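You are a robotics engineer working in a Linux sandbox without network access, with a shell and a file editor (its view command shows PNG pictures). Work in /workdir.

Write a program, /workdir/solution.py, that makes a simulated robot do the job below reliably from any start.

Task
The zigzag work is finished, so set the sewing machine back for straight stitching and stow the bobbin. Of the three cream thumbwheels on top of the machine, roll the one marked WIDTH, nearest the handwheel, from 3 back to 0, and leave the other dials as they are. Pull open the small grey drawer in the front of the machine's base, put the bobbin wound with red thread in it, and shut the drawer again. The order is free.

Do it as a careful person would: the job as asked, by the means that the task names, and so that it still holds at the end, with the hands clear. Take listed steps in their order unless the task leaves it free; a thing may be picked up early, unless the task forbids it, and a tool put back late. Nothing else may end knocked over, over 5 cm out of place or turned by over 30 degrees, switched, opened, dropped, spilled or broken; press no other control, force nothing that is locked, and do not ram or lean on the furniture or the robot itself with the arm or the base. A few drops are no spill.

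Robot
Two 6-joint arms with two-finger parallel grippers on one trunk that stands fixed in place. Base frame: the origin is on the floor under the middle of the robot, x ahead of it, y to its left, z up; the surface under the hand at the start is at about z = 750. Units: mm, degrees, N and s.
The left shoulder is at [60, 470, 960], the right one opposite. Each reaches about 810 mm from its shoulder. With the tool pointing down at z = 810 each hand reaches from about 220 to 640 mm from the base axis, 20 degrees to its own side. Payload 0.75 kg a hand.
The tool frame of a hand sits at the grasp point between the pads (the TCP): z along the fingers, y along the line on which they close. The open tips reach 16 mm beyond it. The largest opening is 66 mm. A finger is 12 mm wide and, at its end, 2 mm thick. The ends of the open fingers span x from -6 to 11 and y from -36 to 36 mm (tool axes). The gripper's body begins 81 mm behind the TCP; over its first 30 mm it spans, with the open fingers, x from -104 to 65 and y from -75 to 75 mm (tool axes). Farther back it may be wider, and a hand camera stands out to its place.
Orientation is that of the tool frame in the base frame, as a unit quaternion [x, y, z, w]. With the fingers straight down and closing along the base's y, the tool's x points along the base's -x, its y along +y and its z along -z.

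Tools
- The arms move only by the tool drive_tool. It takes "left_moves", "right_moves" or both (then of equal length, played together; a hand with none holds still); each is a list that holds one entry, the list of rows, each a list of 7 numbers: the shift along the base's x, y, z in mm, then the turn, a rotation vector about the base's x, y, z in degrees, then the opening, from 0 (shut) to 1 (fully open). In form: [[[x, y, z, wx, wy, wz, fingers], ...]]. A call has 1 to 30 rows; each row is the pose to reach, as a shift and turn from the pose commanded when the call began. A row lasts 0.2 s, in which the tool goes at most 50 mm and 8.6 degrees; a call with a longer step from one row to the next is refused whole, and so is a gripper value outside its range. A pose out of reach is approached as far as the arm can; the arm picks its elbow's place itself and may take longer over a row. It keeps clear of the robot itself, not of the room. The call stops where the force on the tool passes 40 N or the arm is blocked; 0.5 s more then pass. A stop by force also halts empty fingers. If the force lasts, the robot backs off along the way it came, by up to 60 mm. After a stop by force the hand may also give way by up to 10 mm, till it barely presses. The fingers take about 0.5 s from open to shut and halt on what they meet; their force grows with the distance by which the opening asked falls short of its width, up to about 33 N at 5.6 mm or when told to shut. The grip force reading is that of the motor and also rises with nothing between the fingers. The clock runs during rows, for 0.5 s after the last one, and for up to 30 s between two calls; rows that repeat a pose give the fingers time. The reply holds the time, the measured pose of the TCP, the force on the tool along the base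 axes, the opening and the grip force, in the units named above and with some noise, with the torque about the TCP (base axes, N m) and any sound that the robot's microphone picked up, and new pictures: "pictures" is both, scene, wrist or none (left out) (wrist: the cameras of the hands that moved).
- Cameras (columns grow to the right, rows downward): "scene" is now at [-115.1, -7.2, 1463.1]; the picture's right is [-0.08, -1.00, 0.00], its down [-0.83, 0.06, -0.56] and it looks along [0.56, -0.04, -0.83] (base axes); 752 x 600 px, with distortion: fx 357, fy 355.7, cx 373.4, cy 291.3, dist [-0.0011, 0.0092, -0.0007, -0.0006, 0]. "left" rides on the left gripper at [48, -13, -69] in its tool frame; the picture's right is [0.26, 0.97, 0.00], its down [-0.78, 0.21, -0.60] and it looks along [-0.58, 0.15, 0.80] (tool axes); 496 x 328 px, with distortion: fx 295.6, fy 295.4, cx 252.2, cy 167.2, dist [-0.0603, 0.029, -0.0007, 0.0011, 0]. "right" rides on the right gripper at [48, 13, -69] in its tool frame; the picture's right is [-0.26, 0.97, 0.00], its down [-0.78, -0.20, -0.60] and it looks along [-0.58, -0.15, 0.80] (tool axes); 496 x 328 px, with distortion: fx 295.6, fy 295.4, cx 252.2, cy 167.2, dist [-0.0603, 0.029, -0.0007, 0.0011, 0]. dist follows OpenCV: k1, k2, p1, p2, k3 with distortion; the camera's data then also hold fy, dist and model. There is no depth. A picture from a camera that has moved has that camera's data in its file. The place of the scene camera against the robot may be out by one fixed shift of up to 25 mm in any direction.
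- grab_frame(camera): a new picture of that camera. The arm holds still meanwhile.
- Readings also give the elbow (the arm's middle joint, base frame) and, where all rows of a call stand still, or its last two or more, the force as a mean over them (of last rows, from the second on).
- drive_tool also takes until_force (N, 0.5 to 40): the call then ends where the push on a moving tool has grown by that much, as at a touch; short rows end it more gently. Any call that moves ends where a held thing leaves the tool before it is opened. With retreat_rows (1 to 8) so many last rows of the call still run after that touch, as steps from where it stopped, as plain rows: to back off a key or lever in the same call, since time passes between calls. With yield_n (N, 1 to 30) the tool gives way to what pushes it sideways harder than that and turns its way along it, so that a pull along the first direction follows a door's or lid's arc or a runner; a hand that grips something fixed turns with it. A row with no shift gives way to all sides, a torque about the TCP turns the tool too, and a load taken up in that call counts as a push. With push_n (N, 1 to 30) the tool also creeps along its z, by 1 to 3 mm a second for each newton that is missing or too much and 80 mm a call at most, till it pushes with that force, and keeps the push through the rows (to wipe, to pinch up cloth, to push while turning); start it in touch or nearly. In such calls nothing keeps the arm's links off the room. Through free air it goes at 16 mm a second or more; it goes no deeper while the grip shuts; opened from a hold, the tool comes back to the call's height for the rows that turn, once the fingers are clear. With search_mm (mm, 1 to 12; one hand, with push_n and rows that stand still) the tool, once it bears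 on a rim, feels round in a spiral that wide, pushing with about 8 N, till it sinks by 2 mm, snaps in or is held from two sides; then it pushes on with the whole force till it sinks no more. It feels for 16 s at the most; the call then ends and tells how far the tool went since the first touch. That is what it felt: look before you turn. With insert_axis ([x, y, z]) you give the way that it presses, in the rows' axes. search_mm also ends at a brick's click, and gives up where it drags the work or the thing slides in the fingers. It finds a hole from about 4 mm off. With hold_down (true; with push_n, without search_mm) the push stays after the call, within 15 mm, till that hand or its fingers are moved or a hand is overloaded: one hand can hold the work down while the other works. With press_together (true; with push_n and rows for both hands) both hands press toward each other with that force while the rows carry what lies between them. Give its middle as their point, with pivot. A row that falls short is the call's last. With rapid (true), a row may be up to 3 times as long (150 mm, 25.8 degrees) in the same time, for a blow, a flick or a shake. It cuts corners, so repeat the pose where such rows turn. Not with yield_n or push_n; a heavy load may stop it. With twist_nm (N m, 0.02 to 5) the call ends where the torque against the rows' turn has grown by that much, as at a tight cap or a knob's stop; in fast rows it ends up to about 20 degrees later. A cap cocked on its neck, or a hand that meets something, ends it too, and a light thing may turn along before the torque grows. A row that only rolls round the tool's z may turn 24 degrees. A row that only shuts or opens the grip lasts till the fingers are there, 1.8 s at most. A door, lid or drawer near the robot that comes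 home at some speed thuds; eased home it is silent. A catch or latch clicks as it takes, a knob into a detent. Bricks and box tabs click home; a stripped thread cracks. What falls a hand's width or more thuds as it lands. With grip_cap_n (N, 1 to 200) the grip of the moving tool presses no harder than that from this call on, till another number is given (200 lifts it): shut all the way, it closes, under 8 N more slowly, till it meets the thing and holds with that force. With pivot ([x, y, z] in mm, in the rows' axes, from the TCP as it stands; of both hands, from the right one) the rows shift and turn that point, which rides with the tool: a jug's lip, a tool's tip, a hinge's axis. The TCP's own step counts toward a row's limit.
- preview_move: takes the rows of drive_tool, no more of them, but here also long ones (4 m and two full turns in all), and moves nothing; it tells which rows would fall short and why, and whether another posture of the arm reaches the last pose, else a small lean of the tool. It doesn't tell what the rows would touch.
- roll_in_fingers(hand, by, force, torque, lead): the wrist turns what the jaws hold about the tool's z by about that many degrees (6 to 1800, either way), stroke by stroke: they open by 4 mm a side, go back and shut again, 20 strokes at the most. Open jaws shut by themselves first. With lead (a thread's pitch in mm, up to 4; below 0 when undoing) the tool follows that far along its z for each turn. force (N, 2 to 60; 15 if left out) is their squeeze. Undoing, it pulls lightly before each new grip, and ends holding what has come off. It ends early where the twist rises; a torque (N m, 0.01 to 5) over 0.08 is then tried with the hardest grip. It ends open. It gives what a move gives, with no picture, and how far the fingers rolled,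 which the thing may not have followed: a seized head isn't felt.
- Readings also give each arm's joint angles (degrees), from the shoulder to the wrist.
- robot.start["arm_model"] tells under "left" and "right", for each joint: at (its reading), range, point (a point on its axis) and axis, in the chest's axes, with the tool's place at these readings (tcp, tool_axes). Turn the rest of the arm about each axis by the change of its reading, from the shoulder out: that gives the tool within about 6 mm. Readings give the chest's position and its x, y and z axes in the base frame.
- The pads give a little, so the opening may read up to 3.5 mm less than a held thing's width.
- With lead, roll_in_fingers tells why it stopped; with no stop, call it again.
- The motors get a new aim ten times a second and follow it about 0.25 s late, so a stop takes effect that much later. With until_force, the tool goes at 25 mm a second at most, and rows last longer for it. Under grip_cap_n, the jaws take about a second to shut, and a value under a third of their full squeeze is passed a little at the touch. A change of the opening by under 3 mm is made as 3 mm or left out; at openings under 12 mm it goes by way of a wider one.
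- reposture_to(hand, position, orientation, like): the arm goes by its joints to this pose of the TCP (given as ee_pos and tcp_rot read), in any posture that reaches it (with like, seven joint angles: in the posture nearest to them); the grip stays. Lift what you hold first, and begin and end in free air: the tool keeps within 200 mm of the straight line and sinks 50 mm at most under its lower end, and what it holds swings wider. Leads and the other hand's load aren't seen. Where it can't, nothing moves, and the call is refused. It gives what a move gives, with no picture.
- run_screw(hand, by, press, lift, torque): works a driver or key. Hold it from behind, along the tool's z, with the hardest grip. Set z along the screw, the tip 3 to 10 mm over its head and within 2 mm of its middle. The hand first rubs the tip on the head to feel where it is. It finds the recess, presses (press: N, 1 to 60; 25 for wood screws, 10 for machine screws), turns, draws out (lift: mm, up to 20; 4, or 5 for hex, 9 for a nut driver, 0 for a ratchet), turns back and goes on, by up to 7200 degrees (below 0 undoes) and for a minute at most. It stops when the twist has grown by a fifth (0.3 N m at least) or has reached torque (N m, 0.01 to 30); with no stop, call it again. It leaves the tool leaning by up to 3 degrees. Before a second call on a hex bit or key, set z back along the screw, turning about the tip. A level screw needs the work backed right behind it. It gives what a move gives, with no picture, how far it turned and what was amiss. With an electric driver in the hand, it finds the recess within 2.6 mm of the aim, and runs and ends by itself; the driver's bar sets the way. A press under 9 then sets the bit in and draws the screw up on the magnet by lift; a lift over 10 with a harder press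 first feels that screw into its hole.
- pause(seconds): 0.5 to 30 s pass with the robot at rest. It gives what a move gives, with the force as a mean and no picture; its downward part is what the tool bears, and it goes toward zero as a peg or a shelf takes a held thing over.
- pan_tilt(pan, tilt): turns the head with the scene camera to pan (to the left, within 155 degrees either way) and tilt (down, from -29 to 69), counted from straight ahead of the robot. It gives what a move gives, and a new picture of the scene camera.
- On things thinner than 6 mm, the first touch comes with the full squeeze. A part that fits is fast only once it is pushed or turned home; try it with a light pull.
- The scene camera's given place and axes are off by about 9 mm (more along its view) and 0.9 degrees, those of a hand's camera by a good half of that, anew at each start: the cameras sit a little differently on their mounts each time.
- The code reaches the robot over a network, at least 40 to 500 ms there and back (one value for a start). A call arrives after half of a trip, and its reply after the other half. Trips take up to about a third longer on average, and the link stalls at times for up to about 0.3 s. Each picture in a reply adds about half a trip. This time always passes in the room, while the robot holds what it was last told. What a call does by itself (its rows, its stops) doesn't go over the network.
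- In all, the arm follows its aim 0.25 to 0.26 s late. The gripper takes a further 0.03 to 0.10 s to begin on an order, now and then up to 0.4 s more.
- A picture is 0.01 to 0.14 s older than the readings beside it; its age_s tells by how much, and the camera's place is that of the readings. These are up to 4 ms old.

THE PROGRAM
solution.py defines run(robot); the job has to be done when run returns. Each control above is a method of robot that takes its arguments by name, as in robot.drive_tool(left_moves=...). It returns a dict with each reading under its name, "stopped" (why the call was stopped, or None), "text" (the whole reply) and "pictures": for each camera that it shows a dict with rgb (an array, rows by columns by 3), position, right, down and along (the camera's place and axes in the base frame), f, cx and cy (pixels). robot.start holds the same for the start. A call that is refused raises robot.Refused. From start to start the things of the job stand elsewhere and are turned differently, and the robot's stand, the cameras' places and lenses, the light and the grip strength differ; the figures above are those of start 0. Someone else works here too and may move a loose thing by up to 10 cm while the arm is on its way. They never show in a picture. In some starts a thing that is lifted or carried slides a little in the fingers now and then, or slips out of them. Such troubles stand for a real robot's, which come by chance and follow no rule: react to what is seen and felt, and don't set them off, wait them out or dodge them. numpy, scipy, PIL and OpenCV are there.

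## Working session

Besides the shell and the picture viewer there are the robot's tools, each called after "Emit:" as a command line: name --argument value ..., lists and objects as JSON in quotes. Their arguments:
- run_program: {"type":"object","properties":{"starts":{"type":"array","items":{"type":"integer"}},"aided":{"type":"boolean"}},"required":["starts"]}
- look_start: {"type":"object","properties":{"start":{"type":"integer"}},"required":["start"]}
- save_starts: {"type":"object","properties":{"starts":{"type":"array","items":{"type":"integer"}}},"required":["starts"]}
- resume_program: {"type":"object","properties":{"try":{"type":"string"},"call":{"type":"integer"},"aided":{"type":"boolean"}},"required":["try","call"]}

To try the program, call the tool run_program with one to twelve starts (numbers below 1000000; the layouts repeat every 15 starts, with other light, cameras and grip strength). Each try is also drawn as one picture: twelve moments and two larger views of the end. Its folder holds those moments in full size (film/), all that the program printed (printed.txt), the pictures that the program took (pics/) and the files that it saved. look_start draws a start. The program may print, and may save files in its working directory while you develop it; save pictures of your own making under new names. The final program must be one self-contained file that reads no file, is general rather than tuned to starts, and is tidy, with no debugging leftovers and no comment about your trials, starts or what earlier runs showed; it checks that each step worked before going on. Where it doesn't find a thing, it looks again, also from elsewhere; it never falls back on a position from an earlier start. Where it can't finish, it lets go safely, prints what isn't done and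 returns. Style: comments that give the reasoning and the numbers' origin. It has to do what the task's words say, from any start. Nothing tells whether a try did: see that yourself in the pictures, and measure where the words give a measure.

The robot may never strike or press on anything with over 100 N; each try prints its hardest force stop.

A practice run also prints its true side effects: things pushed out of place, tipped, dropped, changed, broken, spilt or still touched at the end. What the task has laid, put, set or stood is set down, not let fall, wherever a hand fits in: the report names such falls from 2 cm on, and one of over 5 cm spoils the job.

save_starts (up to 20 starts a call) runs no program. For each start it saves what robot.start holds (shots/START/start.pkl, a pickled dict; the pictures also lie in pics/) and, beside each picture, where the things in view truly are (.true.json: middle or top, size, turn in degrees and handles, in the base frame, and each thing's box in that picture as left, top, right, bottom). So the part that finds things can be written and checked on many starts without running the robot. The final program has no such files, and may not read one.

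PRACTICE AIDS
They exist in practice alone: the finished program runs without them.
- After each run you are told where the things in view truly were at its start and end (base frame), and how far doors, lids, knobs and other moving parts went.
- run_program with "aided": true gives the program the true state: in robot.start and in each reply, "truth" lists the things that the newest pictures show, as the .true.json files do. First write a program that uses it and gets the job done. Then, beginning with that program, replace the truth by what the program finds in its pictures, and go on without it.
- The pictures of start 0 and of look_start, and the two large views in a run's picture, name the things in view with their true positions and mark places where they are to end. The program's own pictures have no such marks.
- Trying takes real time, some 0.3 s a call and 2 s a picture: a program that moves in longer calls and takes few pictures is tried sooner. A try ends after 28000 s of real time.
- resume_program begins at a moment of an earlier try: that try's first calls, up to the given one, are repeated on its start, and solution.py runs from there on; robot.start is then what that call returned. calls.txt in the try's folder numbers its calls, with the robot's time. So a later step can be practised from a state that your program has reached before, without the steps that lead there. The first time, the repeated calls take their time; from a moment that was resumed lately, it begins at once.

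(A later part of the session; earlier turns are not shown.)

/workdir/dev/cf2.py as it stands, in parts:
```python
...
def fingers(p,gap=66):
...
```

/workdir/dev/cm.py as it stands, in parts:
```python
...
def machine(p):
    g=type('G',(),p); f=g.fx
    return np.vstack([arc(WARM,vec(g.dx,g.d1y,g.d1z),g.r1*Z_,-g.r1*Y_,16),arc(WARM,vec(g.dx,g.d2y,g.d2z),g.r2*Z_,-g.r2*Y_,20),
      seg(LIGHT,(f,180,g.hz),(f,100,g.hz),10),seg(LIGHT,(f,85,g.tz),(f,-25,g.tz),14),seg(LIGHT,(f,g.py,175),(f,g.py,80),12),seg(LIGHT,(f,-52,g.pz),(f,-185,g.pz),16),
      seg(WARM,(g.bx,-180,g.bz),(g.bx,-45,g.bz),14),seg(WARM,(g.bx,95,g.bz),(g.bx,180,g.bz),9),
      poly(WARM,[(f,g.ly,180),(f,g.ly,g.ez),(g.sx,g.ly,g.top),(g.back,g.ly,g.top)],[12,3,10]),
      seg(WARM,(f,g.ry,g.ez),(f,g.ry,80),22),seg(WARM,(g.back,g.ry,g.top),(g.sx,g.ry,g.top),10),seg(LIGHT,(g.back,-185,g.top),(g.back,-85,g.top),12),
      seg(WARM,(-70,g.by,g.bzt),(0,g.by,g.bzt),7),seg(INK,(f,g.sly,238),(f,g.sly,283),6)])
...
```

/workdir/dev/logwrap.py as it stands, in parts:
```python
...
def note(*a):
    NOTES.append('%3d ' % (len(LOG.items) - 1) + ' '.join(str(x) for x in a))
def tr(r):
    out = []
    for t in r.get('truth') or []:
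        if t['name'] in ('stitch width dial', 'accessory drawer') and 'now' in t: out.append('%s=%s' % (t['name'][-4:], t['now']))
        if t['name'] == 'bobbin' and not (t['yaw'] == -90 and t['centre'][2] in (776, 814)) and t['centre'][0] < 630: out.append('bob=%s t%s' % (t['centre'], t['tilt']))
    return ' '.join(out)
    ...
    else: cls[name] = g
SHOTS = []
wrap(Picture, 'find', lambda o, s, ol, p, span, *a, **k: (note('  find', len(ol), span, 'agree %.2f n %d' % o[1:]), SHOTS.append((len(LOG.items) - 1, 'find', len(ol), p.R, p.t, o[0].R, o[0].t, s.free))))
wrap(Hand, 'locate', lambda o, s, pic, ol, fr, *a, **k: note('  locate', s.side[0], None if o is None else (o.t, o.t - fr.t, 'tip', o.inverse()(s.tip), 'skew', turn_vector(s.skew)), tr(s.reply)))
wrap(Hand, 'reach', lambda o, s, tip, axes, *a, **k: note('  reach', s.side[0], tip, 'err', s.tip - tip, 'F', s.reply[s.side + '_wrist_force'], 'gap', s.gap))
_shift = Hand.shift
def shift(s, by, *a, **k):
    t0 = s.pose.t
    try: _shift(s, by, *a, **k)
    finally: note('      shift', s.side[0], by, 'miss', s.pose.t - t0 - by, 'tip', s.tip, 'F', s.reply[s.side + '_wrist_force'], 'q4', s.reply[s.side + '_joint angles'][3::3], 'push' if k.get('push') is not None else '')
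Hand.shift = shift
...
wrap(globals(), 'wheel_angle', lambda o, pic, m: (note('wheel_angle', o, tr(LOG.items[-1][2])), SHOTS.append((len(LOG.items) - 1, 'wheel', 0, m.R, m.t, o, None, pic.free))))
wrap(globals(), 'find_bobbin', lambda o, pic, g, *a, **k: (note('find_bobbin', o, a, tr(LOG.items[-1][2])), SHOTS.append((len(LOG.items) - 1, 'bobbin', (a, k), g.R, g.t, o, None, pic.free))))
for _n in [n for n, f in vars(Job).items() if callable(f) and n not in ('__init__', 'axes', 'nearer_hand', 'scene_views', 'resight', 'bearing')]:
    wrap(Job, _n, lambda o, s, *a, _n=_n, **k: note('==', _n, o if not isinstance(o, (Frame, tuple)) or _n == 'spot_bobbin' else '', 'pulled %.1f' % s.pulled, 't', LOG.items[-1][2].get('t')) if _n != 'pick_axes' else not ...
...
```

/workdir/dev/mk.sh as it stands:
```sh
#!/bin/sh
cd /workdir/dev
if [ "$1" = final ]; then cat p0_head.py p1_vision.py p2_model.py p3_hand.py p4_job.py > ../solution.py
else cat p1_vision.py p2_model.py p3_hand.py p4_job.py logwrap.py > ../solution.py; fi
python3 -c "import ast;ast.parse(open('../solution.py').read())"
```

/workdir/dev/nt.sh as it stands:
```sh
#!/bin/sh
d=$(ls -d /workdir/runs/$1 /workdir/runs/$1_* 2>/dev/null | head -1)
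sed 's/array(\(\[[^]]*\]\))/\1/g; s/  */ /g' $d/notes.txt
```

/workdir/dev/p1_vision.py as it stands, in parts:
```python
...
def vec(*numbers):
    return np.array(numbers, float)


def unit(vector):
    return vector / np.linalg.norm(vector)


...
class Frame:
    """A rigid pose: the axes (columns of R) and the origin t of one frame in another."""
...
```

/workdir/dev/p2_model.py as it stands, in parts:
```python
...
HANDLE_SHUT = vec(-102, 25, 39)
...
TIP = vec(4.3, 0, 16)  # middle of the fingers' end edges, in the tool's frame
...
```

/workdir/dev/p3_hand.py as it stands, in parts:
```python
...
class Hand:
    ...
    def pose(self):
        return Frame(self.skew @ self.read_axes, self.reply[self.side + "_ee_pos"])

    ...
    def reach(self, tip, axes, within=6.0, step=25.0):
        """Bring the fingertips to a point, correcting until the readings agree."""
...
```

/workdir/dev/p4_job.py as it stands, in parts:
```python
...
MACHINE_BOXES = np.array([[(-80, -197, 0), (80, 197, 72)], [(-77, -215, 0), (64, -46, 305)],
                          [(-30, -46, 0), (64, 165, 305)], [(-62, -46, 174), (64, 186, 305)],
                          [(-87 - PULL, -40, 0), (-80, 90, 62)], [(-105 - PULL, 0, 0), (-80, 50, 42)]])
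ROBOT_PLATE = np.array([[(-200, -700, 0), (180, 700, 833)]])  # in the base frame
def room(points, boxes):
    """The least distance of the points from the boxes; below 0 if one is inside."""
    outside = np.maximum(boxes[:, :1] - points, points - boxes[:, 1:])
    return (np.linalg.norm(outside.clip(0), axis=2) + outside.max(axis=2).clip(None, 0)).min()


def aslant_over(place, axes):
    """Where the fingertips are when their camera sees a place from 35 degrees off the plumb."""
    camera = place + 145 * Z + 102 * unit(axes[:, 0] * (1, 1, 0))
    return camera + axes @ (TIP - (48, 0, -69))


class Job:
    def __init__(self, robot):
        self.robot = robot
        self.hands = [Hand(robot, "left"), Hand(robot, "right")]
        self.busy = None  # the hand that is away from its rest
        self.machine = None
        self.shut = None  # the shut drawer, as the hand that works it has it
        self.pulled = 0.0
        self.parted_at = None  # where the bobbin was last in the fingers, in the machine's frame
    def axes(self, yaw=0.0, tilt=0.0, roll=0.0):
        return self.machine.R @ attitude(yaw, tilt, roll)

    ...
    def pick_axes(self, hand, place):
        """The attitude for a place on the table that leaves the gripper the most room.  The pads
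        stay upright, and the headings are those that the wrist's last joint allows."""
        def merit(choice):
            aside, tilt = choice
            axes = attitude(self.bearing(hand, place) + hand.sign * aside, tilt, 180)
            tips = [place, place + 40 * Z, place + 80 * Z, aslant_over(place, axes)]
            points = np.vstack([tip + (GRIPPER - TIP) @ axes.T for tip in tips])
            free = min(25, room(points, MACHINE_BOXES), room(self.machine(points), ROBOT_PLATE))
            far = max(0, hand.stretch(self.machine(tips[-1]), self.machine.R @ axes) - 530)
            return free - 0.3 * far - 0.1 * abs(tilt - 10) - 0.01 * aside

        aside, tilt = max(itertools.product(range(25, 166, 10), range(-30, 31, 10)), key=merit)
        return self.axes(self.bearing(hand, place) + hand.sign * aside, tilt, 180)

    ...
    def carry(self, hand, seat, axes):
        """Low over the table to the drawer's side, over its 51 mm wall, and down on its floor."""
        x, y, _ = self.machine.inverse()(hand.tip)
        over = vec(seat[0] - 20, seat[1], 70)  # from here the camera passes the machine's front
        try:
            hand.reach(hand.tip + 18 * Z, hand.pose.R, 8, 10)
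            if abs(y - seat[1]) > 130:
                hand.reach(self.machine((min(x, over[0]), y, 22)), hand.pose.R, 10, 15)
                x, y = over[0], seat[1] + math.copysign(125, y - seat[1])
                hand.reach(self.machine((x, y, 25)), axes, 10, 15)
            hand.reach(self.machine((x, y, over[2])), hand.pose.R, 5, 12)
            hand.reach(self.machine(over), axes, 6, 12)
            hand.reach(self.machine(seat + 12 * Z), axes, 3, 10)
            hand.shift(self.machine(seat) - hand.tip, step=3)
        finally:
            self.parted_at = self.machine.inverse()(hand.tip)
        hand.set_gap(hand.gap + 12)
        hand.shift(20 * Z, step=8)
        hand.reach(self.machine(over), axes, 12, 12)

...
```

```bash
cd /workdir/dev; python3 - <<'EOF'
s=open('p4_job.py').read()
a=s.index("def aslant_over"); b=s.index("class Job:")
s=s[:a]+'''def aslant_over(place, axes):
    """Where the fingertips are when their camera sees a place from 175 mm and aslant: the red
    thread shows only from 35 degrees off the plumb.  The picture ends 7 degrees off the fingers."""
    slant = max(math.radians(35), math.radians(20) - math.asin(axes[2, 0]))
    camera = place + 175 * (math.cos(slant) * Z + math.sin(slant) * unit(axes[:, 0] * (1, 1, 0)))
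    return camera + axes @ (TIP - (48, 0, -69))


'''+s[b:]
s=s.replace("range(-30, 31, 10)","range(-30, 21, 10)")
s=s.replace('''                hand.reach(self.machine((min(x, over[0]), y, 22)), hand.pose.R, 10, 15)
                x, y = over[0], seat[1] + math.copysign(125, y - seat[1])
''','''                x = over[0] - 25  # a bobbin that slips here can be picked up again
                hand.reach(self.machine((x, y, 22)), hand.pose.R, 10, 15)
                y = seat[1] + math.copysign(125, y - seat[1])
''')
open('p4_job.py','w').write(s)
s=open('logwrap.py').read()
s=s.replace("'scene_views', 'resight', 'bearing'","'scene_views', 'table_views', 'resight', 'bearing'")
s=s.replace("(note('find_bobbin', o, a, tr(LOG.items[-1][2]))","(note('find_bobbin', o, a, 'score %.2f' % SCORE[0], tr(LOG.items[-1][2]))")
s=s.replace("SHOTS = []\n","SHOTS = []\nSCORE = [0]\n_ntn = np.nan_to_num\ndef ntn(x, **k):\n    y = _ntn(x, **k)\n    if not k: SCORE[0] = y.max()\n    return y\nnp.nan_to_num = ntn\n")
open('logwrap.py','w').write(s)
EOF
cat > cl.py <<'EOF'
# least clearance of the gripper model along the logged moves (readings, so some mm off)
import pickle,sys,glob
for f in ('p1_vision.py','p2_model.py','p3_hand.py','p4_job.py'): exec(open('/workdir/dev/'+f).read())
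from scipy.spatial.transform import Slerp
def gripper(g):
    P={'finger':[p for s in (-1,1) for x0,x1 in ((-0.6,-26),(9.3,26)) for p in np.linspace((x0,s*(g/2+1.5),16),(x1,s*(g/2+27),-42),8)[2:]],
       'rail':[*itertools.product((-24,24),(-77,-40,0,40,77),(-76,-98))],'cam':[*itertools.product((65,),(-25,25),(-60,-80))],
       'bracket':[*itertools.product((-108,),(-30,30),(-98,-140))],'wrist':[*itertools.product((-35,35),(-35,35),(-150,-200,-250))]}
    return {k:np.array(v,float) for k,v in P.items()}
lim=float(sys.argv[2]) if len(sys.argv)>2 else 12
for f in sorted(glob.glob('/workdir/runs/%s*/log.pkl'%sys.argv[1])):
    L=pickle.load(open(f,'rb')); print(f.split('/')[-2])
    d=[t for t in L[0][2]['truth'] if t['name']=='stitch width dial'][0]['centre']; org=vec(d[0]+41,d[1]+93,750); pull=0
    prev=L[0][2]
    for i,(n,kw,r) in enumerate(L):
        if 'left_ee_pos' not in r: continue
        for t in r.get('truth') or []:
            if t['name']=='accessory drawer' and 'now' in t: pull=t['now']
        h=HANDLE_SHUT-pull*X
        B={'machine':MACHINE_BOXES[:4]+org,'drawer':np.array([[h+(17,-65,-22),h+(20,65,23)],[h+(20,56,-22),h+(140,60,12.4)],[h+(20,-60,-22),h+(140,-56,12.4)]])+org,'plate':ROBOT_PLATE,'table':np.array([[(0,-2000,0),(2000,2000,750)]])}
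        for s in ('left','right'):
            a,b=np.array(prev[s+'_ee_pos']),np.array(r[s+'_ee_pos'])
            if np.linalg.norm(a-b)<1: continue
            sl=Slerp([0,1],Rotation.from_quat([prev[s+'_tcp_rot'],r[s+'_tcp_rot']]))
            best=(1e9,)
            G=gripper(r[s+'_opening'])
            for u in np.linspace(0.05,1,20):
                F=Frame(sl(u).as_matrix(),a+u*(b-a))
                for k,P in G.items():
                    for kb,bb in B.items():
                        if k=='finger' and kb=='table': continue
                        best=min(best,(round(room(F(P),bb),1),k,kb,round(u,2)))
            if best[0]<lim: print('   ',i,s,best[0],best[1],best[2],best[3],np.round(b-org))
        prev=r
EOF
./mk.sh; python3 cl.py 012
```

```text
012_start5
    9 right 6.7 finger machine 1.0 [ -46. -117.  320.]
    10 right 5.7 finger machine 0.95 [ -47. -117.  318.]
    12 right -0.9 finger machine 1.0 [ -43. -115.  312.]
    13 right -3.2 finger machine 1.0 [ -43. -114.  310.]
    15 right -8.8 finger machine 1.0 [ -41. -111.  304.]
    16 right -11.2 finger machine 1.0 [-40. -83. 302.]
    17 right -10.6 finger machine 0.05 [-45. -89. 314.]
    18 right 1.7 finger machine 0.05 [ -52. -115.  331.]
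    35 left -1.0 finger drawer 1.0 [-100.   23.   38.]
    37 left -1.4 finger drawer 0.95 [-180.   23.   38.]
    38 left -1.5 finger drawer 0.6 [-190.   23.   38.]
    39 left -1.5 finger drawer 0.15 [-198.   19.   38.]
    40 left 5.3 finger drawer 0.05 [-209.   21.   66.]
    69 left 6.6 finger drawer 1.0 [-129.   21.   45.]
    70 left -0.8 finger drawer 0.9 [-129.   20.   35.]
    74 left 2.0 finger drawer 0.05 [-128.   23.   84.]
012_start8
    9 right 10.8 finger machine 1.0 [ -49. -119.  323.]
    12 right 2.7 finger machine 1.0 [ -46. -117.  315.]
    13 right 0.6 finger machine 1.0 [ -46. -116.  313.]
    15 right -5.2 finger machine 1.0 [ -44. -114.  307.]
    16 right -6.8 finger machine 1.0 [-41. -86. 306.]
    17 right -6.2 finger machine 0.05 [-47. -91. 317.]
    18 right 5.9 finger machine 0.05 [ -53. -117.  339.]
    36 right -1.4 finger drawer 0.95 [-98.  18.  37.]
    38 right -1.3 finger drawer 0.55 [-181.   17.   38.]
    39 right -1.1 finger drawer 1.0 [-186.   17.   38.]
    41 right -1.5 finger drawer 0.05 [-213.   21.   69.]
    76 left 1.7 finger drawer 1.0 [-123.   30.   46.]
    77 left 1.6 finger drawer 0.1 [-120.   24.   42.]
    78 left 1.4 finger drawer 1.0 [-118.   22.   41.]
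    79 left 1.5 finger drawer 0.05 [-119.   28.   42.]
    81 left 1.8 finger drawer 0.05 [-117.   30.   42.]
    82 left 4.3 finger drawer 0.05 [-137.   26.   68.]
    101 right 11.1 finger drawer 1.0 [-126.   19.   39.]
    102 right 11.2 finger drawer 1.0 [-118.   20.   39.]
    103 right 11.1 finger drawer 1.0 [-112.   20.   40.]
    104 right 11.3 finger drawer 0.05 [-115.   16.   38.]
    106 right 9.6 cam machine 1.0 [-116.   20.   75.]
    107 right 9.8 cam machine 0.05 [-118.   19.   73.]
    109 right 10.6 cam machine 0.15 [-130.   18.  113.]
```

Emit:
run_program --starts '[8,14,1,4]' --aided true

```text
start 8: the program ran to its end; ended at 217 s after 100 calls; force stops 0; side effects: none; picture: runs/015_start8/film.png
truly, at the start (base frame, mm): stitch width dial middle [459.0, -193.0, 1020.0], turned to 43.8 degrees (shut 0.0, open 88.0); accessory drawer middle [466.0, -75.0, 778.0], slid to 0.0 (shut 0.0, open 95.0); bobbin middle [453.0, 279.0, 756.0], turned -11.0 degrees; needle position dial middle [458.0, -82.0, 1020.0], turned to 24.0 degrees (shut 0.0, open 48.0); stitch length dial middle [431.0, -190.0, 984.0], turned to 100.0 degrees (shut 0.0, open 200.0); winder spindle middle [494.0, -212.0, 1054.0], turned to 0.0 degrees (shut 0.0, open 360.0); thread tension dial middle [458.0, 5.0, 1020.0], turned to 41.1 degrees (shut 0.0, open 110.0); spool pin middle [528.0, -123.0, 1042.0], turned to -0.0 degrees (shut 0.0, open 80.0); thread spool middle [528.0, -134.0, 1041.0], turned -180.0 degrees; spool cap middle [528.0, -102.0, 1042.0], turned -91.0 degrees; carrying handle middle [541.0, -92.0, 1040.0], turned to -0.0 degrees (shut 0.0, open 90.0); reverse lever middle [432.0, -173.0, 910.0], slid to -0.0 (shut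 0.0, open 20.0); stitch selector dial middle [431.0, -221.0, 904.0], turned to 60.0 degrees (shut 0.0, open 180.0); handwheel middle [504.0, -303.0, 987.0], turned to -0.0 degrees (shut 0.0, open 360.0); sewing machine middle [500.0, -100.0, 902.0], turned -90.0 degrees; felt pen middle [289.0, 550.0, 756.0], turned -90.0 degrees
truly, at the end (base frame, mm): stitch width dial middle [459.0, -193.0, 1020.0], turned to -0.0 degrees (shut 0.0, open 88.0); accessory drawer middle [466.0, -75.0, 778.0], slid to 0.0 (shut 0.0, open 95.0); bobbin middle [476.0, -103.0, 776.0], turned -14.0 degrees; handwheel middle [505.0, -303.0, 987.0], turned to -0.0 degrees (shut 0.0, open 360.0); winder spindle middle [494.0, -213.0, 1054.0], turned to 0.0 degrees (shut 0.0, open 360.0); stitch length dial middle [431.0, -191.0, 984.0], turned to 100.0 degrees (shut 0.0, open 200.0); stitch selector dial middle [431.0, -222.0, 904.0], turned to 60.0 degrees (shut 0.0, open 180.0); sewing pedal middle [449.0, -500.0, 787.0], turned to -0.0 degrees (shut 0.0, open 12.0); reverse lever middle [432.0, -174.0, 910.0], slid to -0.0 (shut 0.0, open 20.0); felt pen middle [289.0, 550.0, 756.0], turned -90.0 degrees; thread spool middle [528.0, -134.0, 1041.0], turned -180.0 degrees; foot control middle [450.0, -500.0, 763.0], turned -90.0 degrees; pen cap middle [228.0, 550.0, 757.0], turned -90.0 degrees; spool pin middle [528.0, -123.0, 1042.0], turned to -0.0 degrees (shut 0.0, open 80.0); needle position dial middle [458.0, -82.0, 1020.0], turned to 24.0 degrees (shut 0.0, open 48.0); spool cap middle [528.0, -103.0, 1042.0], turned -71.0 degrees
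truly, parts that move: stitch width dial turns from 0 (shut) to 88 (open) degrees: 43.8 at the start, 0 to 43.8 on the way, -0 at the end; accessory drawer slides from 0 (shut) to 95 (open) mm: 0 at the start, 0 to 85.1 on the way, 0 at the end; needle position dial turns from 0 (shut) to 48 (open) degrees: 24 at the start, 24 to 24 on the way, 24 at the end; stitch length dial turns from 0 (shut) to 200 (open) degrees: 100 at the start, 100 to 100 on the way, 100 at the end; winder spindle turns from 0 (shut) to 360 (open) degrees: 0 at the start, 0 to 0 on the way, 0 at the end; thread tension dial turns from 0 (shut) to 110 (open) degrees: 41.1 at the start, 41.1 to 41.1 on the way, 41.1 at the end; spool pin turns from 0 (shut) to 80 (open) degrees: -0 at the start, -0 to -0 on the way, -0 at the end; carrying handle turns from 0 (shut) to 90 (open) degrees: -0 at the start, -0 to -0 on the way, -0 at the end

start 14: the program ran to its end; ended at 193 s after 91 calls; force stops 0; side effects: none; picture: runs/015_start14/film.png
truly, at the start (base frame, mm): stitch width dial middle [409.0, -43.0, 1020.0], turned to 43.8 degrees (shut 0.0, open 88.0); accessory drawer middle [416.0, 75.0, 778.0], slid to 0.0 (shut 0.0, open 95.0); bobbin middle [391.0, 367.0, 756.0], turned -128.0 degrees; thread take-up lever middle [391.0, 201.0, 1022.0], slid to 0.0 (shut 0.0, open 34.0); thread tension dial middle [408.0, 155.0, 1020.0], turned to 41.1 degrees (shut 0.0, open 110.0); needle position dial middle [408.0, 68.0, 1020.0], turned to 24.0 degrees (shut 0.0, open 48.0); spool cap middle [478.0, 48.0, 1042.0], turned -91.0 degrees; carrying handle middle [491.0, 58.0, 1040.0], turned to -0.0 degrees (shut 0.0, open 90.0); spool pin middle [478.0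, 27.0, 1042.0], turned to -0.0 degrees (shut 0.0, open 80.0); thread spool middle [478.0, 16.0, 1041.0], turned -180.0 degrees; winder spindle middle [444.0, -62.0, 1054.0], turned to 0.0 degrees (shut 0.0, open 360.0); stitch length dial middle [381.0, -40.0, 984.0], turned to 100.0 degrees (shut 0.0, open 200.0); reverse lever middle [382.0, -23.0, 910.0], slid to -0.0 (shut 0.0, open 20.0); sewing machine middle [450.0, 50.0, 902.0], turned -90.0 degrees; presser foot middle [450.0, 191.0, 855.0], slid to 8.0 (shut 0.0, open 9.0); handwheel middle [454.0, -153.0, 987.0], turned to -0.0 degrees (shut 0.0, open 360.0)
truly, at the end (base frame, mm): stitch width dial middle [409.0, -42.0, 1020.0], turned to 0.1 degrees (shut 0.0, open 88.0); accessory drawer middle [416.0, 75.0, 778.0], slid to 0.0 (shut 0.0, open 95.0); thread tension dial middle [408.0, 155.0, 1020.0], turned to 41.1 degrees (shut 0.0, open 110.0); handwheel middle [454.0, -153.0, 987.0], turned to 0.0 degrees (shut 0.0, open 360.0); sewing pedal middle [399.0, -350.0, 787.0], turned to -0.0 degrees (shut 0.0, open 12.0); foot control middle [400.0, -350.0, 763.0], turned -90.0 degrees; presser foot middle [450.0, 191.0, 855.0], slid to 8.0 (shut 0.0, open 9.0); needle position dial middle [408.0, 68.0, 1020.0], turned to 24.0 degrees (shut 0.0, open 48.0); bobbin cover middle [390.0, 191.0, 822.0], slid to 0.0 (shut 0.0, open 32.0); winder spindle middle [444.0, -62.0, 1054.0], turned to 0.0 degrees (shut 0.0, open 360.0)
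truly, parts that move: stitch width dial turns from 0 (shut) to 88 (open) degrees: 43.8 at the start, 0 to 43.8 on the way, 0.1 at the end; accessory drawer slides from 0 (shut) to 95 (open) mm: 0 at the start, 0 to 87.7 on the way, 0 at the end; thread take-up lever slides from 0 (shut) to 34 (open) mm: 0 at the start, 0 to 0.1 on the way, 0.1 at the end; thread tension dial turns from 0 (shut) to 110 (open) degrees: 41.1 at the start, 41.1 to 41.1 on the way, 41.1 at the end; needle position dial turns from 0 (shut) to 48 (open) degrees: 24 at the start, 24 to 24 on the way, 24 at the end; carrying handle turns from 0 (shut) to 90 (open) degrees: -0 at the start, -0 to -0 on the way, -0 at the end; spool pin turns from 0 (shut) to 80 (open) degrees: -0 at the start, -0 to -0 on the way, -0 at the end; winder spindle turns from 0 (shut) to 360 (open) degrees: 0 at the start, 0 to 0 on the way, 0 at the end

start 1: the program ran to its end; ended at 209 s after 92 calls; force stops 0; side effects: none; picture: runs/015_start1/film.png
truly, at the start (base frame, mm): stitch width dial middle [459.0, -93.0, 1020.0], turned to 43.8 degrees (shut 0.0, open 88.0); accessory drawer middle [466.0, 25.0, 778.0], slid to 0.0 (shut 0.0, open 95.0); bobbin middle [435.0, 315.0, 756.0], turned 24.0 degrees; handwheel middle [504.0, -203.0, 987.0], turned to -0.0 degrees (shut 0.0, open 360.0); sewing pedal middle [449.0, -400.0, 787.0], turned to -0.0 degrees (shut 0.0, open 12.0); winder spindle middle [494.0, -112.0, 1054.0], turned to 0.0 degrees (shut 0.0, open 360.0); thread tension dial middle [458.0, 105.0, 1020.0], turned to 41.1 degrees (shut 0.0, open 110.0); foot control middle [450.0, -400.0, 763.0], turned -90.0 degrees; stitch length dial middle [431.0,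 -90.0, 984.0], turned to 100.0 degrees (shut 0.0, open 200.0); felt pen middle [289.0, 650.0, 756.0], turned -90.0 degrees; pen cap middle [228.0, 650.0, 757.0], turned -90.0 degrees; stitch selector dial middle [431.0, -121.0, 904.0], turned to 60.0 degrees (shut 0.0, open 180.0)
truly, at the end (base frame, mm): stitch width dial middle [459.0, -92.0, 1020.0], turned to 0.4 degrees (shut 0.0, open 88.0); accessory drawer middle [466.0, 25.0, 778.0], slid to 0.0 (shut 0.0, open 95.0); handwheel middle [505.0, -203.0, 987.0], turned to -0.0 degrees (shut 0.0, open 360.0); sewing pedal middle [449.0, -400.0, 787.0], turned to -0.0 degrees (shut 0.0, open 12.0); winder spindle middle [494.0, -112.0, 1054.0], turned to 0.0 degrees (shut 0.0, open 360.0); thread tension dial middle [458.0, 105.0, 1020.0], turned to 41.1 degrees (shut 0.0, open 110.0); foot control middle [450.0, -400.0, 763.0], turned -90.0 degrees; stitch length dial middle [431.0, -90.0, 984.0], turned to 100.0 degrees (shut 0.0, open 200.0); felt pen middle [289.0, 650.0, 756.0], turned -90.0 degrees; pen cap middle [228.0, 650.0, 757.0], turned -90.0 degrees
truly, parts that move: stitch width dial turns from 0 (shut) to 88 (open) degrees: 43.8 at the start, 0 to 43.8 on the way, 0.4 at the end; accessory drawer slides from 0 (shut) to 95 (open) mm: 0 at the start, 0 to 90.5 on the way, 0 at the end; handwheel turns from 0 (shut) to 360 (open) degrees: -0 at the start, -0 to -0 on the way, -0 at the end; sewing pedal turns from 0 (shut) to 12 (open) degrees: -0 at the start, -0 to -0 on the way, -0 at the end; winder spindle turns from 0 (shut) to 360 (open) degrees: 0 at the start, 0 to 0 on the way, 0 at the end; thread tension dial turns from 0 (shut) to 110 (open) degrees: 41.1 at the start, 41.1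 to 41.1 on the way, 41.1 at the end; stitch length dial turns from 0 (shut) to 200 (open) degrees: 100 at the start, 100 to 100 on the way, 100 at the end; stitch selector dial turns from 0 (shut) to 180 (open) degrees: 60 at the start, 60 to 60 on the way, 60 at the end

start 4: the program ran to its end; ended at 205 s after 94 calls; force stops 0; side effects: none; picture: runs/015_start4/film.png
truly, at the start (base frame, mm): stitch width dial middle [459.0, -93.0, 1020.0], turned to 43.8 degrees (shut 0.0, open 88.0); accessory drawer middle [466.0, 25.0, 778.0], slid to 0.0 (shut 0.0, open 95.0); bobbin middle [455.0, 368.0, 756.0], turned 77.0 degrees; thread take-up lever middle [441.0, 151.0, 1022.0], slid to 0.0 (shut 0.0, open 34.0); thread tension dial middle [458.0, 105.0, 1020.0], turned to 41.1 degrees (shut 0.0, open 110.0); needle position dial middle [458.0, 18.0, 1020.0], turned to 24.0 degrees (shut 0.0, open 48.0); spool cap middle [528.0, -2.0, 1042.0], turned -91.0 degrees; carrying handle middle [541.0, 8.0, 1040.0], turned to -0.0 degrees (shut 0.0, open 90.0); spool pin middle [528.0, -23.0, 1042.0], turned to -0.0 degrees (shut 0.0, open 80.0); stitch length dial middle [431.0, -90.0, 984.0], turned to 100.0 degrees (shut 0.0, open 200.0); thread spool middle [528.0, -34.0, 1041.0], turned -180.0 degrees; winder spindle middle [494.0, -112.0, 1054.0], turned to 0.0 degrees (shut 0.0, open 360.0); handwheel middle [504.0, -203.0, 987.0], turned to -0.0 degrees (shut 0.0, open 360.0); reverse lever middle [432.0, -73.0, 910.0], slid to -0.0 (shut 0.0, open 20.0); sewing pedal middle [449.0, -400.0, 787.0], turned to -0.0 degrees (shut 0.0, open 12.0); sewing machine middle [500.0, 0.0, 902.0], turned -90.0 degrees
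truly, at the end (base frame, mm): stitch width dial middle [459.0, -92.0, 1020.0], turned to 0.0 degrees (shut 0.0, open 88.0); accessory drawer middle [466.0, 25.0, 778.0], slid to -0.0 (shut 0.0, open 95.0); handwheel middle [504.0, -203.0, 987.0], turned to 0.0 degrees (shut 0.0, open 360.0); sewing pedal middle [449.0, -400.0, 787.0], turned to -0.0 degrees (shut 0.0, open 12.0); thread tension dial middle [458.0, 105.0, 1020.0], turned to 41.1 degrees (shut 0.0, open 110.0); winder spindle middle [494.0, -112.0, 1054.0], turned to -0.0 degrees (shut 0.0, open 360.0); foot control middle [450.0, -400.0, 763.0], turned -90.0 degrees; felt pen middle [289.0, 650.0, 756.0], turned -90.0 degrees; stitch length dial middle [431.0, -90.0, 984.0], turned to 100.0 degrees (shut 0.0, open 200.0); pen cap middle [228.0, 650.0, 757.0], turned -90.0 degrees
truly, parts that move: stitch width dial turns from 0 (shut) to 88 (open) degrees: 43.8 at the start, 0 to 43.8 on the way, 0 at the end; accessory drawer slides from 0 (shut) to 95 (open) mm: 0 at the start, 0 to 90.2 on the way, -0 at the end; thread take-up lever slides from 0 (shut) to 34 (open) mm: 0 at the start, 0 to 0.1 on the way, 0.1 at the end; thread tension dial turns from 0 (shut) to 110 (open) degrees: 41.1 at the start, 41.1 to 41.1 on the way, 41.1 at the end; needle position dial turns from 0 (shut) to 48 (open) degrees: 24 at the start, 24 to 24 on the way, 24 at the end; carrying handle turns from 0 (shut) to 90 (open) degrees: -0 at the start, -0 to -0 on the way, -0 at the end; spool pin turns from 0 (shut) to 80 (open) degrees: -0 at the start, -0 to -0 on the way, -0 at the end; stitch length dial turns from 0 (shut) to 200 (open) degrees: 100 at the start, 100 to 100 on the way, 100 at the end
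```

```bash
cd /workdir/dev; python3 cl.py 015 8; for s in 8 14 1 4; do echo "--- $s"; cat ../runs/015_start$s/printed.txt; ./nt.sh 015_start$s | grep -e TROUBLE -e '!!' -e find_bobbin -e wheel_angle -e ' gap (' | cut -c1-200; done; ./nt.sh 015_start8 | grep -v -e " reach " | awk '$1>=33 && $1<=85' | cut -c1-200
```

```text
015_start1
    12 right 2.4 finger machine 1.0 [ -47. -111.  316.]
    13 right -0.4 finger machine 1.0 [ -47. -110.  313.]
    14 right -0.2 finger machine 0.05 [ -47. -108.  316.]
    15 right -3.5 finger machine 1.0 [ -46. -106.  310.]
    16 right -5.6 finger machine 1.0 [-44. -79. 308.]
    17 right -5.1 finger machine 0.05 [-50. -85. 317.]
    18 right 4.9 finger machine 0.05 [ -56. -112.  340.]
    36 left -1.4 finger drawer 1.0 [-101.   29.   37.]
    38 left -1.3 finger drawer 0.45 [-182.   29.   37.]
    39 left -1.5 finger drawer 0.35 [-190.   29.   37.]
    40 left -1.3 finger drawer 0.05 [-198.   26.   36.]
    41 left 6.2 finger drawer 0.05 [-211.   27.   62.]
015_start14
    10 right 7.6 finger machine 1.0 [ -45. -123.  320.]
    12 right 4.7 finger machine 1.0 [ -44. -120.  317.]
    13 right -1.1 finger machine 1.0 [ -43. -120.  311.]
    14 right -6.4 finger machine 1.0 [ -41. -119.  306.]
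    15 right -7.6 finger machine 1.0 [-38. -88. 305.]
    16 right -7.0 finger machine 0.05 [-44. -96. 316.]
    17 right 4.9 finger machine 0.05 [ -52. -121.  337.]
    34 left 1.7 finger drawer 1.0 [-101.   26.   37.]
    36 left -1.4 finger drawer 0.95 [-184.   26.   36.]
    37 left -1.5 finger drawer 0.2 [-189.   25.   36.]
    39 left 3.7 finger drawer 0.05 [-218.   19.   72.]
015_start4
    14 right 2.2 finger machine 1.0 [ -44. -116.  315.]
    15 right -0.1 finger machine 1.0 [-42. -87. 313.]
    16 right 0.5 finger machine 0.05 [-48. -94. 324.]
    36 left -1.5 finger drawer 0.95 [-99.  28.  39.]
    38 left -1.5 finger drawer 0.7 [-178.   29.   39.]
    39 left -1.4 finger drawer 0.7 [-188.   29.   39.]
    40 left -1.4 finger drawer 0.2 [-196.   24.   39.]
    41 left 5.4 finger drawer 0.05 [-208.   25.   67.]
015_start8
    11 right 0.4 finger machine 1.0 [ -43. -117.  313.]
    12 right -4.9 finger machine 1.0 [ -43. -115.  307.]
    13 right -6.9 finger machine 1.0 [-42. -85. 305.]
    14 right -6.2 finger machine 0.05 [-46. -91. 320.]
    33 right -0.8 finger drawer 1.0 [-100.   20.   39.]
    34 right -1.5 finger drawer 0.25 [-97.  17.  38.]
    36 right -1.3 finger drawer 0.7 [-181.   17.   39.]
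    38 right -1.5 finger drawer 0.1 [-205.   24.   78.]
--- 8
 5 gap (0,) 0.0 24.9
 8 wheel_angle 14.5 dial=43.8 awer=0.0 bob=[453.0, 279.0, 756.0] t0
 17 wheel_angle 0.0 dial=0.0 awer=0.0 bob=[453.0, 279.0, 756.0] t0
 21 find_bobbin [-46.8 380.5 0. ] ((-20, 50), (220, 600)) score 0.24 dial=0.0 awer=0.0 bob=[453.0, 279.0, 756.0] t0
 23 gap (66.0,) 66.0 0.1
 35 gap (0,) 46.9 32.9
 37 gap (66.0,) 65.9 0.1
 46 gap (66.0,) 66.0 0.0
 52 find_bobbin [-50.3 381. 0. ] ([-46.8, 380.5, 0. ], (45, 45), True) score 0.29 dial=-0.0 awer=85.1 bob=[453.0, 279.0, 756.0] t0
 53 gap (44,) 43.9 0.1
 61 gap (0, 15) 19.0 12.7
 70 gap (30.7,) 30.6 0.1
 78 gap (66.0,) 65.9 0.1
 80 find_bobbin [ 64.9 -33.4 0. ] ((68, 0), (40, 52), False) score 0.84 dial=-0.0 awer=85.1 bob=[391.0, -104.0, 776.0] t0
 81 gap (66.0,) 65.9 0.2
 88 gap (0,) 0.0 25.6
 94 gap (66.0,) 66.0 0.0
--- 14
 5 gap (0,) 0.0 24.9
 8 wheel_angle 15.25 dial=43.8 awer=0.0 bob=[391.0, 367.0, 756.0] t0
 19 wheel_angle 0.0 dial=0.1 awer=0.0 bob=[391.0, 367.0, 756.0] t0
 23 find_bobbin [-58.9 318. 0. ] ((-20, 50), (220, 600)) score 0.27 dial=0.1 awer=0.0 bob=[391.0, 367.0, 756.0] t0
 25 gap (66.0,) 66.0 0.0
 35 gap (0,) 47.2 33.2
 38 gap (66.0,) 66.0 0.1
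 42 gap (66.0,) 66.0 0.0
 47 find_bobbin [-55.1 315.5 0. ] ([-58.9, 318. , 0. ], (45, 45), True) score 0.30 dial=0.1 awer=87.7 bob=[391.0, 367.0, 756.0] t0
 48 gap (44,) 43.9 0.0
 56 gap (0, 15) 19.1 13.1
 64 gap (31.1,) 31.0 0.0
 68 gap (66.0,) 66.0 0.0
 70 find_bobbin [69.9 -3.7 0. ] ((68, 0), (40, 52), False) score 1.15 dial=0.1 awer=87.7 bob=[342.0, 67.0, 776.0] t0
 71 gap (66.0,) 66.0 0.1
 79 gap (0,) 0.0 23.1
 85 gap (66.0,) 65.8 0.0
--- 1
 4 gap (0,) 0.0 23.6
 9 wheel_angle 15.25 dial=43.8 awer=0.0 bob=[435.0, 315.0, 756.0] t0
 20 wheel_angle 0.5 dial=0.4 awer=0.0 bob=[435.0, 315.0, 756.0] t0
 24 find_bobbin [-63.8 315. 0. ] ((-20, 50), (220, 600)) score 0.20 dial=0.4 awer=0.0 bob=[435.0, 315.0, 756.0] t0
 26 gap (66.0,) 66.1 0.1
 37 gap (0,) 46.8 31.9
 40 gap (66.0,) 65.8 0.1
 43 gap (66.0,) 65.8 0.1
 48 find_bobbin [-64.5 309.6 0. ] ([-63.8, 315. , 0. ], (45, 45), True) score 0.33 dial=0.4 awer=90.5 bob=[435.0, 315.0, 756.0] t0
 49 gap (44,) 43.7 0.0
 57 gap (0, 15) 19.3 15.1
 66 gap (30.8,) 30.8 0.0
 70 gap (66.0,) 65.8 0.1
 72 find_bobbin [63.8 -0.4 0. ] ((68, 0), (40, 52), False) score 1.02 dial=0.4 awer=90.5 bob=[388.0, 18.0, 776.0] t0
 73 gap (66.0,) 65.8 0.2
 81 gap (0,) 0.0 24.7
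 86 gap (66.0,) 65.8 0.0
--- 4
 5 gap (0,) 0.0 26.4
 9 wheel_angle 14.75 dial=43.8 awer=0.0 bob=[455.0, 368.0, 756.0] t0
 20 wheel_angle 0.25 dial=0.0 awer=0.0 bob=[455.0, 368.0, 756.0] t0
 24 find_bobbin [-43.1 368.5 0. ] ((-20, 50), (220, 600)) score 0.28 dial=0.0 awer=0.0 bob=[455.0, 368.0, 756.0] t0
 26 gap (66.0,) 66.0 0.0
 37 gap (0,) 46.6 32.9
 40 gap (66.0,) 66.0 0.0
 43 gap (66.0,) 66.0 0.1
 49 find_bobbin [-46.5 359.8 0. ] ([-43.1, 368.5, 0. ], (45, 45), True) score 0.38 dial=0.0 awer=90.2 bob=[455.0, 368.0, 756.0] t0
 50 gap (44,) 44.0 0.1
 58 gap (0, 15) 19.2 12.3
 66 gap (31.2,) 31.2 0.0
 70 gap (66.0,) 66.0 0.1
 72 find_bobbin [62.7 6.3 0. ] ((68, 0), (40, 52), False) score 1.07 dial=0.0 awer=90.2 bob=[388.0, 20.0, 776.0] t0
 73 gap (66.0,) 66.0 0.1
 81 gap (0,) 0.0 25.2
 88 gap (66.0,) 66.0 0.0
 33 shift r [22.9 0.2 0.1] miss [-2. 1.9 -0.2] tip [408.5 -80.3 774.6] F [-11.7, -14.1, 1.9] q4 [82.7, -119.6] 
 34 shift r [ 1.9 -1.9 0.1] miss [ 0.9 -0.8 -1. ] tip [411.3 -82.9 773.7] F [8.0, 12.2, -2.0] q4 [82.8, -120.2] 
 35 gap (0,) 46.9 32.9
 36 shift r [-87. 0.1 -0. ] miss [ 3.6 -0.6 0.8] tip [327.4 -83. 774.4] F [13.0, 17.4, -5.9] q4 [96.6, -108.8] push
 36 == slide_drawer None pulled 83.4 t 69.1
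 37 gap (66.0,) 65.9 0.1
 38 shift r [-22.4 0.9 28.6] miss [-1.8 5.6 10.2] tip [303.4 -76.1 813.3] F [7.5, 14.8, -7.5] q4 [98.6, -106.7] 
 39 shift r [ 1.6 -6. -10.3] miss [-2.5 -0.3 2.7] tip [302.5 -82.4 805.7] F [1.3, 5.1, 5.4] q4 [100.5, -106.5] 
 40 find 88 12 agree 1.00 n 87
 40 locate r ([319.7, -84.4, 789.8], [ 0.6, -2.3, 0.8], 'tip', [-17.1, 1.8, 15.7], 'skew', [ 0.1, -3.3, 0.3]) dial=-0.0 awer=85.1 bob=[453.0, 279.0, 756.0] t0
 40 == leave_handle None pulled 82.8 t 75.5
 40 == open_drawer None pulled 82.8 t 75.5
 41 shift r [-13.7 -1.2 48.1] miss [ 2.3 -0. -4.8] tip [291.1 -83.9 848.8] F [1.6, 0.0, -9.0] q4 [99.8, -107.0] 
 42 shift r [ 0. 0. 31.2] miss [0.7 1.1 1.6] tip [291.8 -82.8 881.6] F [1.5, 1.8, -9.2] q4 [97.2, -108.5] 
 42 == back_off None pulled 82.8 t 79.0
 43 shift r [ 8.2 -209.7 115. ] miss [1.9 0.8 9. ] tip [ 296.5 -296.5 1004.1] F [7.7, 8.2, 1.0] q4 [114.4, -47.2] 
 43 == gate None pulled 82.8 t 83.3
 44 shift r [ 10.9 -178. 138.2] miss [ 0.7 0.7 -1.6] tip [ 300.7 -469.4 1140.4] F [-10.8, 1.2, -11.6] q4 [88.9, 0.6] 
 44 == clear_hands None pulled 82.8 t 87.7
 45 shift l [ -8.6 -391. -147.3] miss [-3.1 2.2 -5.9] tip [291.2 85.2 989.1] F [-7.7, 14.8, -3.7] q4 [80.0, -25.7] 
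 45 == gate None pulled 82.8 t 92.3
 45 == start_work None pulled 82.8 t 92.3
 46 gap (66.0,) 66.0 0.0
 47 shift l [ 40.1 -108.3 -136.6] miss [ 0.3 1. -0.4] tip [339.7 -33.4 857. ] F [-0.5, -3.3, 5.5] q4 [93.2, -95.1] 
 48 find 126 25 agree 0.98 n 121
 48 locate l ([314. , -74.3, 782.5], [-5.6, 7.8, -6.5], 'tip', [25.6, 41.2, 74.1], 'skew', [ 2.5, -0.7, -1.2]) dial=-0.0 awer=85.1 bob=[453.0, 279.0, 756.0] t0
 48 == find_seat pulled 82.8 t 98.5
 48 == pick_axes [ 1. -0. 0.2] [ 0.2 -0. -1. ]
 49 shift l [-15.8 0. 16.9] miss [ 0.6 -0.2 -4. ] tip [324.4 -33.3 869.4] F [7.8, -15.2, -5.3] q4 [94.2, -94.4] 
 49 == back_off None pulled 82.8 t 100.0
 50 shift l [ 3.1 307.4 7.9] miss [ 1.2 -2.7 12.5] tip [325.4 277.5 886. ] F [9.6, -9.5, -4.2] q4 [127.4, -137.2] 
 51 shift l [199. 2.7 -90.5] miss [-3.5 0.5 -6.5] tip [520.8 280.7 789. ] F [-14.6, 5.8, 2.0] q4 [92.8, -155.4] 
 52 find_bobbin [-50.3 381. 0. ] ([-46.8, 380.5, 0. ], (45, 45), True) score 0.29 dial=-0.0 awer=85.1 bob=[453.0, 279.0, 756.0] t0
 53 gap (44,) 43.9 0.1
 54 shift l [-72.5 1.2 4.4] miss [-1. 1.3 0.9] tip [447.5 283.1 794.3] F [13.9, -5.5, -5.9] q4 [109.7, -150.4] 
 55 find 40 14 agree 0.95 n 40
 55 locate l ([453. , 280.8, 745.8], [ 4.2, -0.8, 2.3], 'tip', [-5.4, 2.2, 48.6], 'skew', [ 2.5, -0.7, -1.2]) dial=-0.0 awer=85.1 bob=[453.0, 279.0, 756.0] t0
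 56 shift l [ 5.4 -2.2 -24.6] miss [-1. -1. 3.3] tip [452. 279.7 773.1] F [-11.0, 4.6, 5.1] q4 [109.2, -150.7] 
 57 find 40 14 agree 0.93 n 40
 57 locate l ([453.5, 280.3, 747.5], [ 0.6, -0.5, 1.7], 'tip', [-1.2, -0.7, 25.6], 'skew', [ 2.5, -0.7, -1.2]) dial=-0.0 awer=85.1 bob=[453.0, 279.0, 756.0] t0
 58 shift l [ 1.2 0.7 -16.6] miss [-0. -0.4 0.5] tip [453.5 279.9 757. ] F [-9.0, 3.3, 5.7] q4 [109.2, -150.7] 
 59 find 40 14 agree 0.93 n 40
 59 locate l ([454.1, 279.7, 749.7], [ 0.5, -0.6, 2.2], 'tip', [-0.4, 0.2, 7.5], 'skew', [ 2.5, -0.7, -1.2]) dial=-0.0 awer=85.1 bob=[453.0, 279.0, 756.0] t0
 60 shift l [ 0.4 -0.2 -3.5] miss [ 0.5 -0.2 0.2] tip [454.6 279.5 753.8] F [-10.6, 4.5, 6.0] q4 [108.9, -150.6] 
 61 gap (0, 15) 19.0 12.7
 61 == pick None pulled 82.8 t 121.4
 62 shift l [ 0. 0. 18.] miss [-0.4 0.1 -4.4] tip [456.4 278.7 767.9] F [0.2, -0.3, -10.0] q4 [108.7, -150.2] 
 63 shift l [-107.1 -0.1 -2.4] miss [1.4 1.1 4.4] tip [350.8 279.6 769.9] F [10.5, -6.1, -7.3] q4 [130.0, -137.7] 
 64 shift l [ -2.9 -246.8 -3.7] miss [2. 1.8 0.5] tip [351.3 28.6 769. ] F [-6.4, 10.4, 6.6] q4 [104.9, -127.4] 
 65 shift l [-2.1 -1.9 44.5] miss [-0.2 -2.2 -6.9] tip [349. 24.6 806.5] F [0.7, 0.9, -9.2] q4 [103.9, -123.1] 
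 66 shift l [0.1 2.1 6.9] miss [-0. -1.5 2.6] tip [349.1 25.1 816.1] F [7.1, -14.3, -8.9] q4 [104.2, -123.4] 
 67 shift l [ 24.9 -123.4 -2.6] miss [-0.5 2. -0.7] tip [373.5 -96.3 812.8] F [-10.1, 18.7, 2.5] q4 [67.8, -113.6] 
 68 shift l [ 20.5 -2. -26.4] miss [-1.4 0.9 0.1] tip [392.6 -97.3 786.5] F [-9.1, 14.8, 5.1] q4 [63.4, -116.5] 
 69 shift l [ 1.4 -1. -12. ] miss [ 1.5 -4. 6.2] tip [ 395.5 -102.5 780.8] F [-2.7, 4.4, 7.3] q4 [62.2, -116.9] 
 70 gap (30.7,) 30.6 0.1
 71 shift l [ 0. 0. 20.] miss [ -1.4 3.6 -20. ] tip [ 393.7 -100.1 782.4] F [5.2, -8.1, -8.3] q4 [61.6, -117.0] 
 72 shift l [-19.7 1.7 31.1] miss [ 2.4 -1.4 0.4] tip [376.5 -99.9 814. ] F [12.8, -21.0, -6.8] q4 [65.4, -114.6] 
 72 == carry None pulled 82.8 t 147.2
 73 shift l [-13.5 20.7 43.4] miss [ 1.6 -2.7 2.3] tip [364.6 -81.9 859.7] F [11.0, -19.1, -5.8] q4 [71.8, -114.3] 
 74 shift l [-40.8 0. 13.8] miss [-2.4 2.2 0.6] tip [321.4 -79.6 874.1] F [8.8, -19.8, -3.0] q4 [77.9, -107.3] 
 74 == back_off None pulled 82.8 t 150.5
 75 shift l [-26.7 159.8 117.4] miss [-0.2 -4.8 7.5] tip [289.1 86.6 996.2] F [0.2, -1.9, -8.7] q4 [80.7, -23.6] 
 75 == gate None pulled 82.8 t 154.8
 76 shift l [ 18.3 388.3 146.3] miss [3.3 3.3 6.9] tip [ 303.5 473.4 1148.9] F [-7.6, -2.4, -9.6] q4 [88.0, 0.0] 
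 76 == clear_hands None pulled 82.8 t 159.4
 77 shift r [ -19.2 184.4 -152.2] miss [-1.7 -2.7 1.4] tip [ 286.6 -291.9 989.8] F [0.5, 0.7, 7.4] q4 [116.5, -46.3] 
 77 == gate None pulled 82.8 t 163.8
 77 == start_work None pulled 82.8 t 163.8
 77 == back_off None pulled 82.8 t 163.8
 78 gap (66.0,) 65.9 0.1
 79 shift r [ 50.7 170.5 -128.7] miss [-2.8 -0.7 -4.3] tip [ 331.7 -118.3 855.7] F [-7.0, -10.5, 2.2] q4 [102.9, 21.7] 
 80 find_bobbin [ 64.9 -33.4 0. ] ((68, 0), (40, 52), False) score 0.84 dial=-0.0 awer=85.1 bob=[391.0, -104.0, 776.0] t0
 80 == bobbin_in_drawer True pulled 82.8 t 168.8
 80 == stow_bobbin None pulled 82.8 t 168.8
 80 == attempt True pulled 82.8 t 168.8
 80 == start_work None pulled 82.8 t 168.8
 81 gap (66.0,) 65.9 0.2
 82 shift r [-48.1 35. -25.8] miss [2.7 1.5 3.7] tip [296.9 -81. 837.4] F [4.4, 9.8, 1.6] q4 [100.2, -96.7] 
 83 find 88 20 agree 1.00 n 88
 83 locate r ([322. , -86.6, 790.6], [ 2.4, -4.5, 1.6], 'tip', [-25.4, 5.2, 46.3], 'skew', [ 0.1, -3.3, 0.2]) dial=-0.0 awer=85.1 bob=[391.0, -104.0, 776.0] t0
 84 shift r [ 13.2 -5.5 -31. ] miss [-0.6 -0.2 3.7] tip [307.5 -86.6 808.4] F [-6.4, -10.5, 4.0] q4 [99.7, -108.4] 
 85 find 88 8 agree 1.00 n 88
 85 locate r ([319.5, -84.4, 789.5], [-2.5, 2.2, -1.1], 'tip', [-11.9, -2. , 18.9], 'skew', [ 0.2, -3.4, 0.3]) dial=-0.0 awer=85.1 bob=[391.0, -104.0, 776.0] t0
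```

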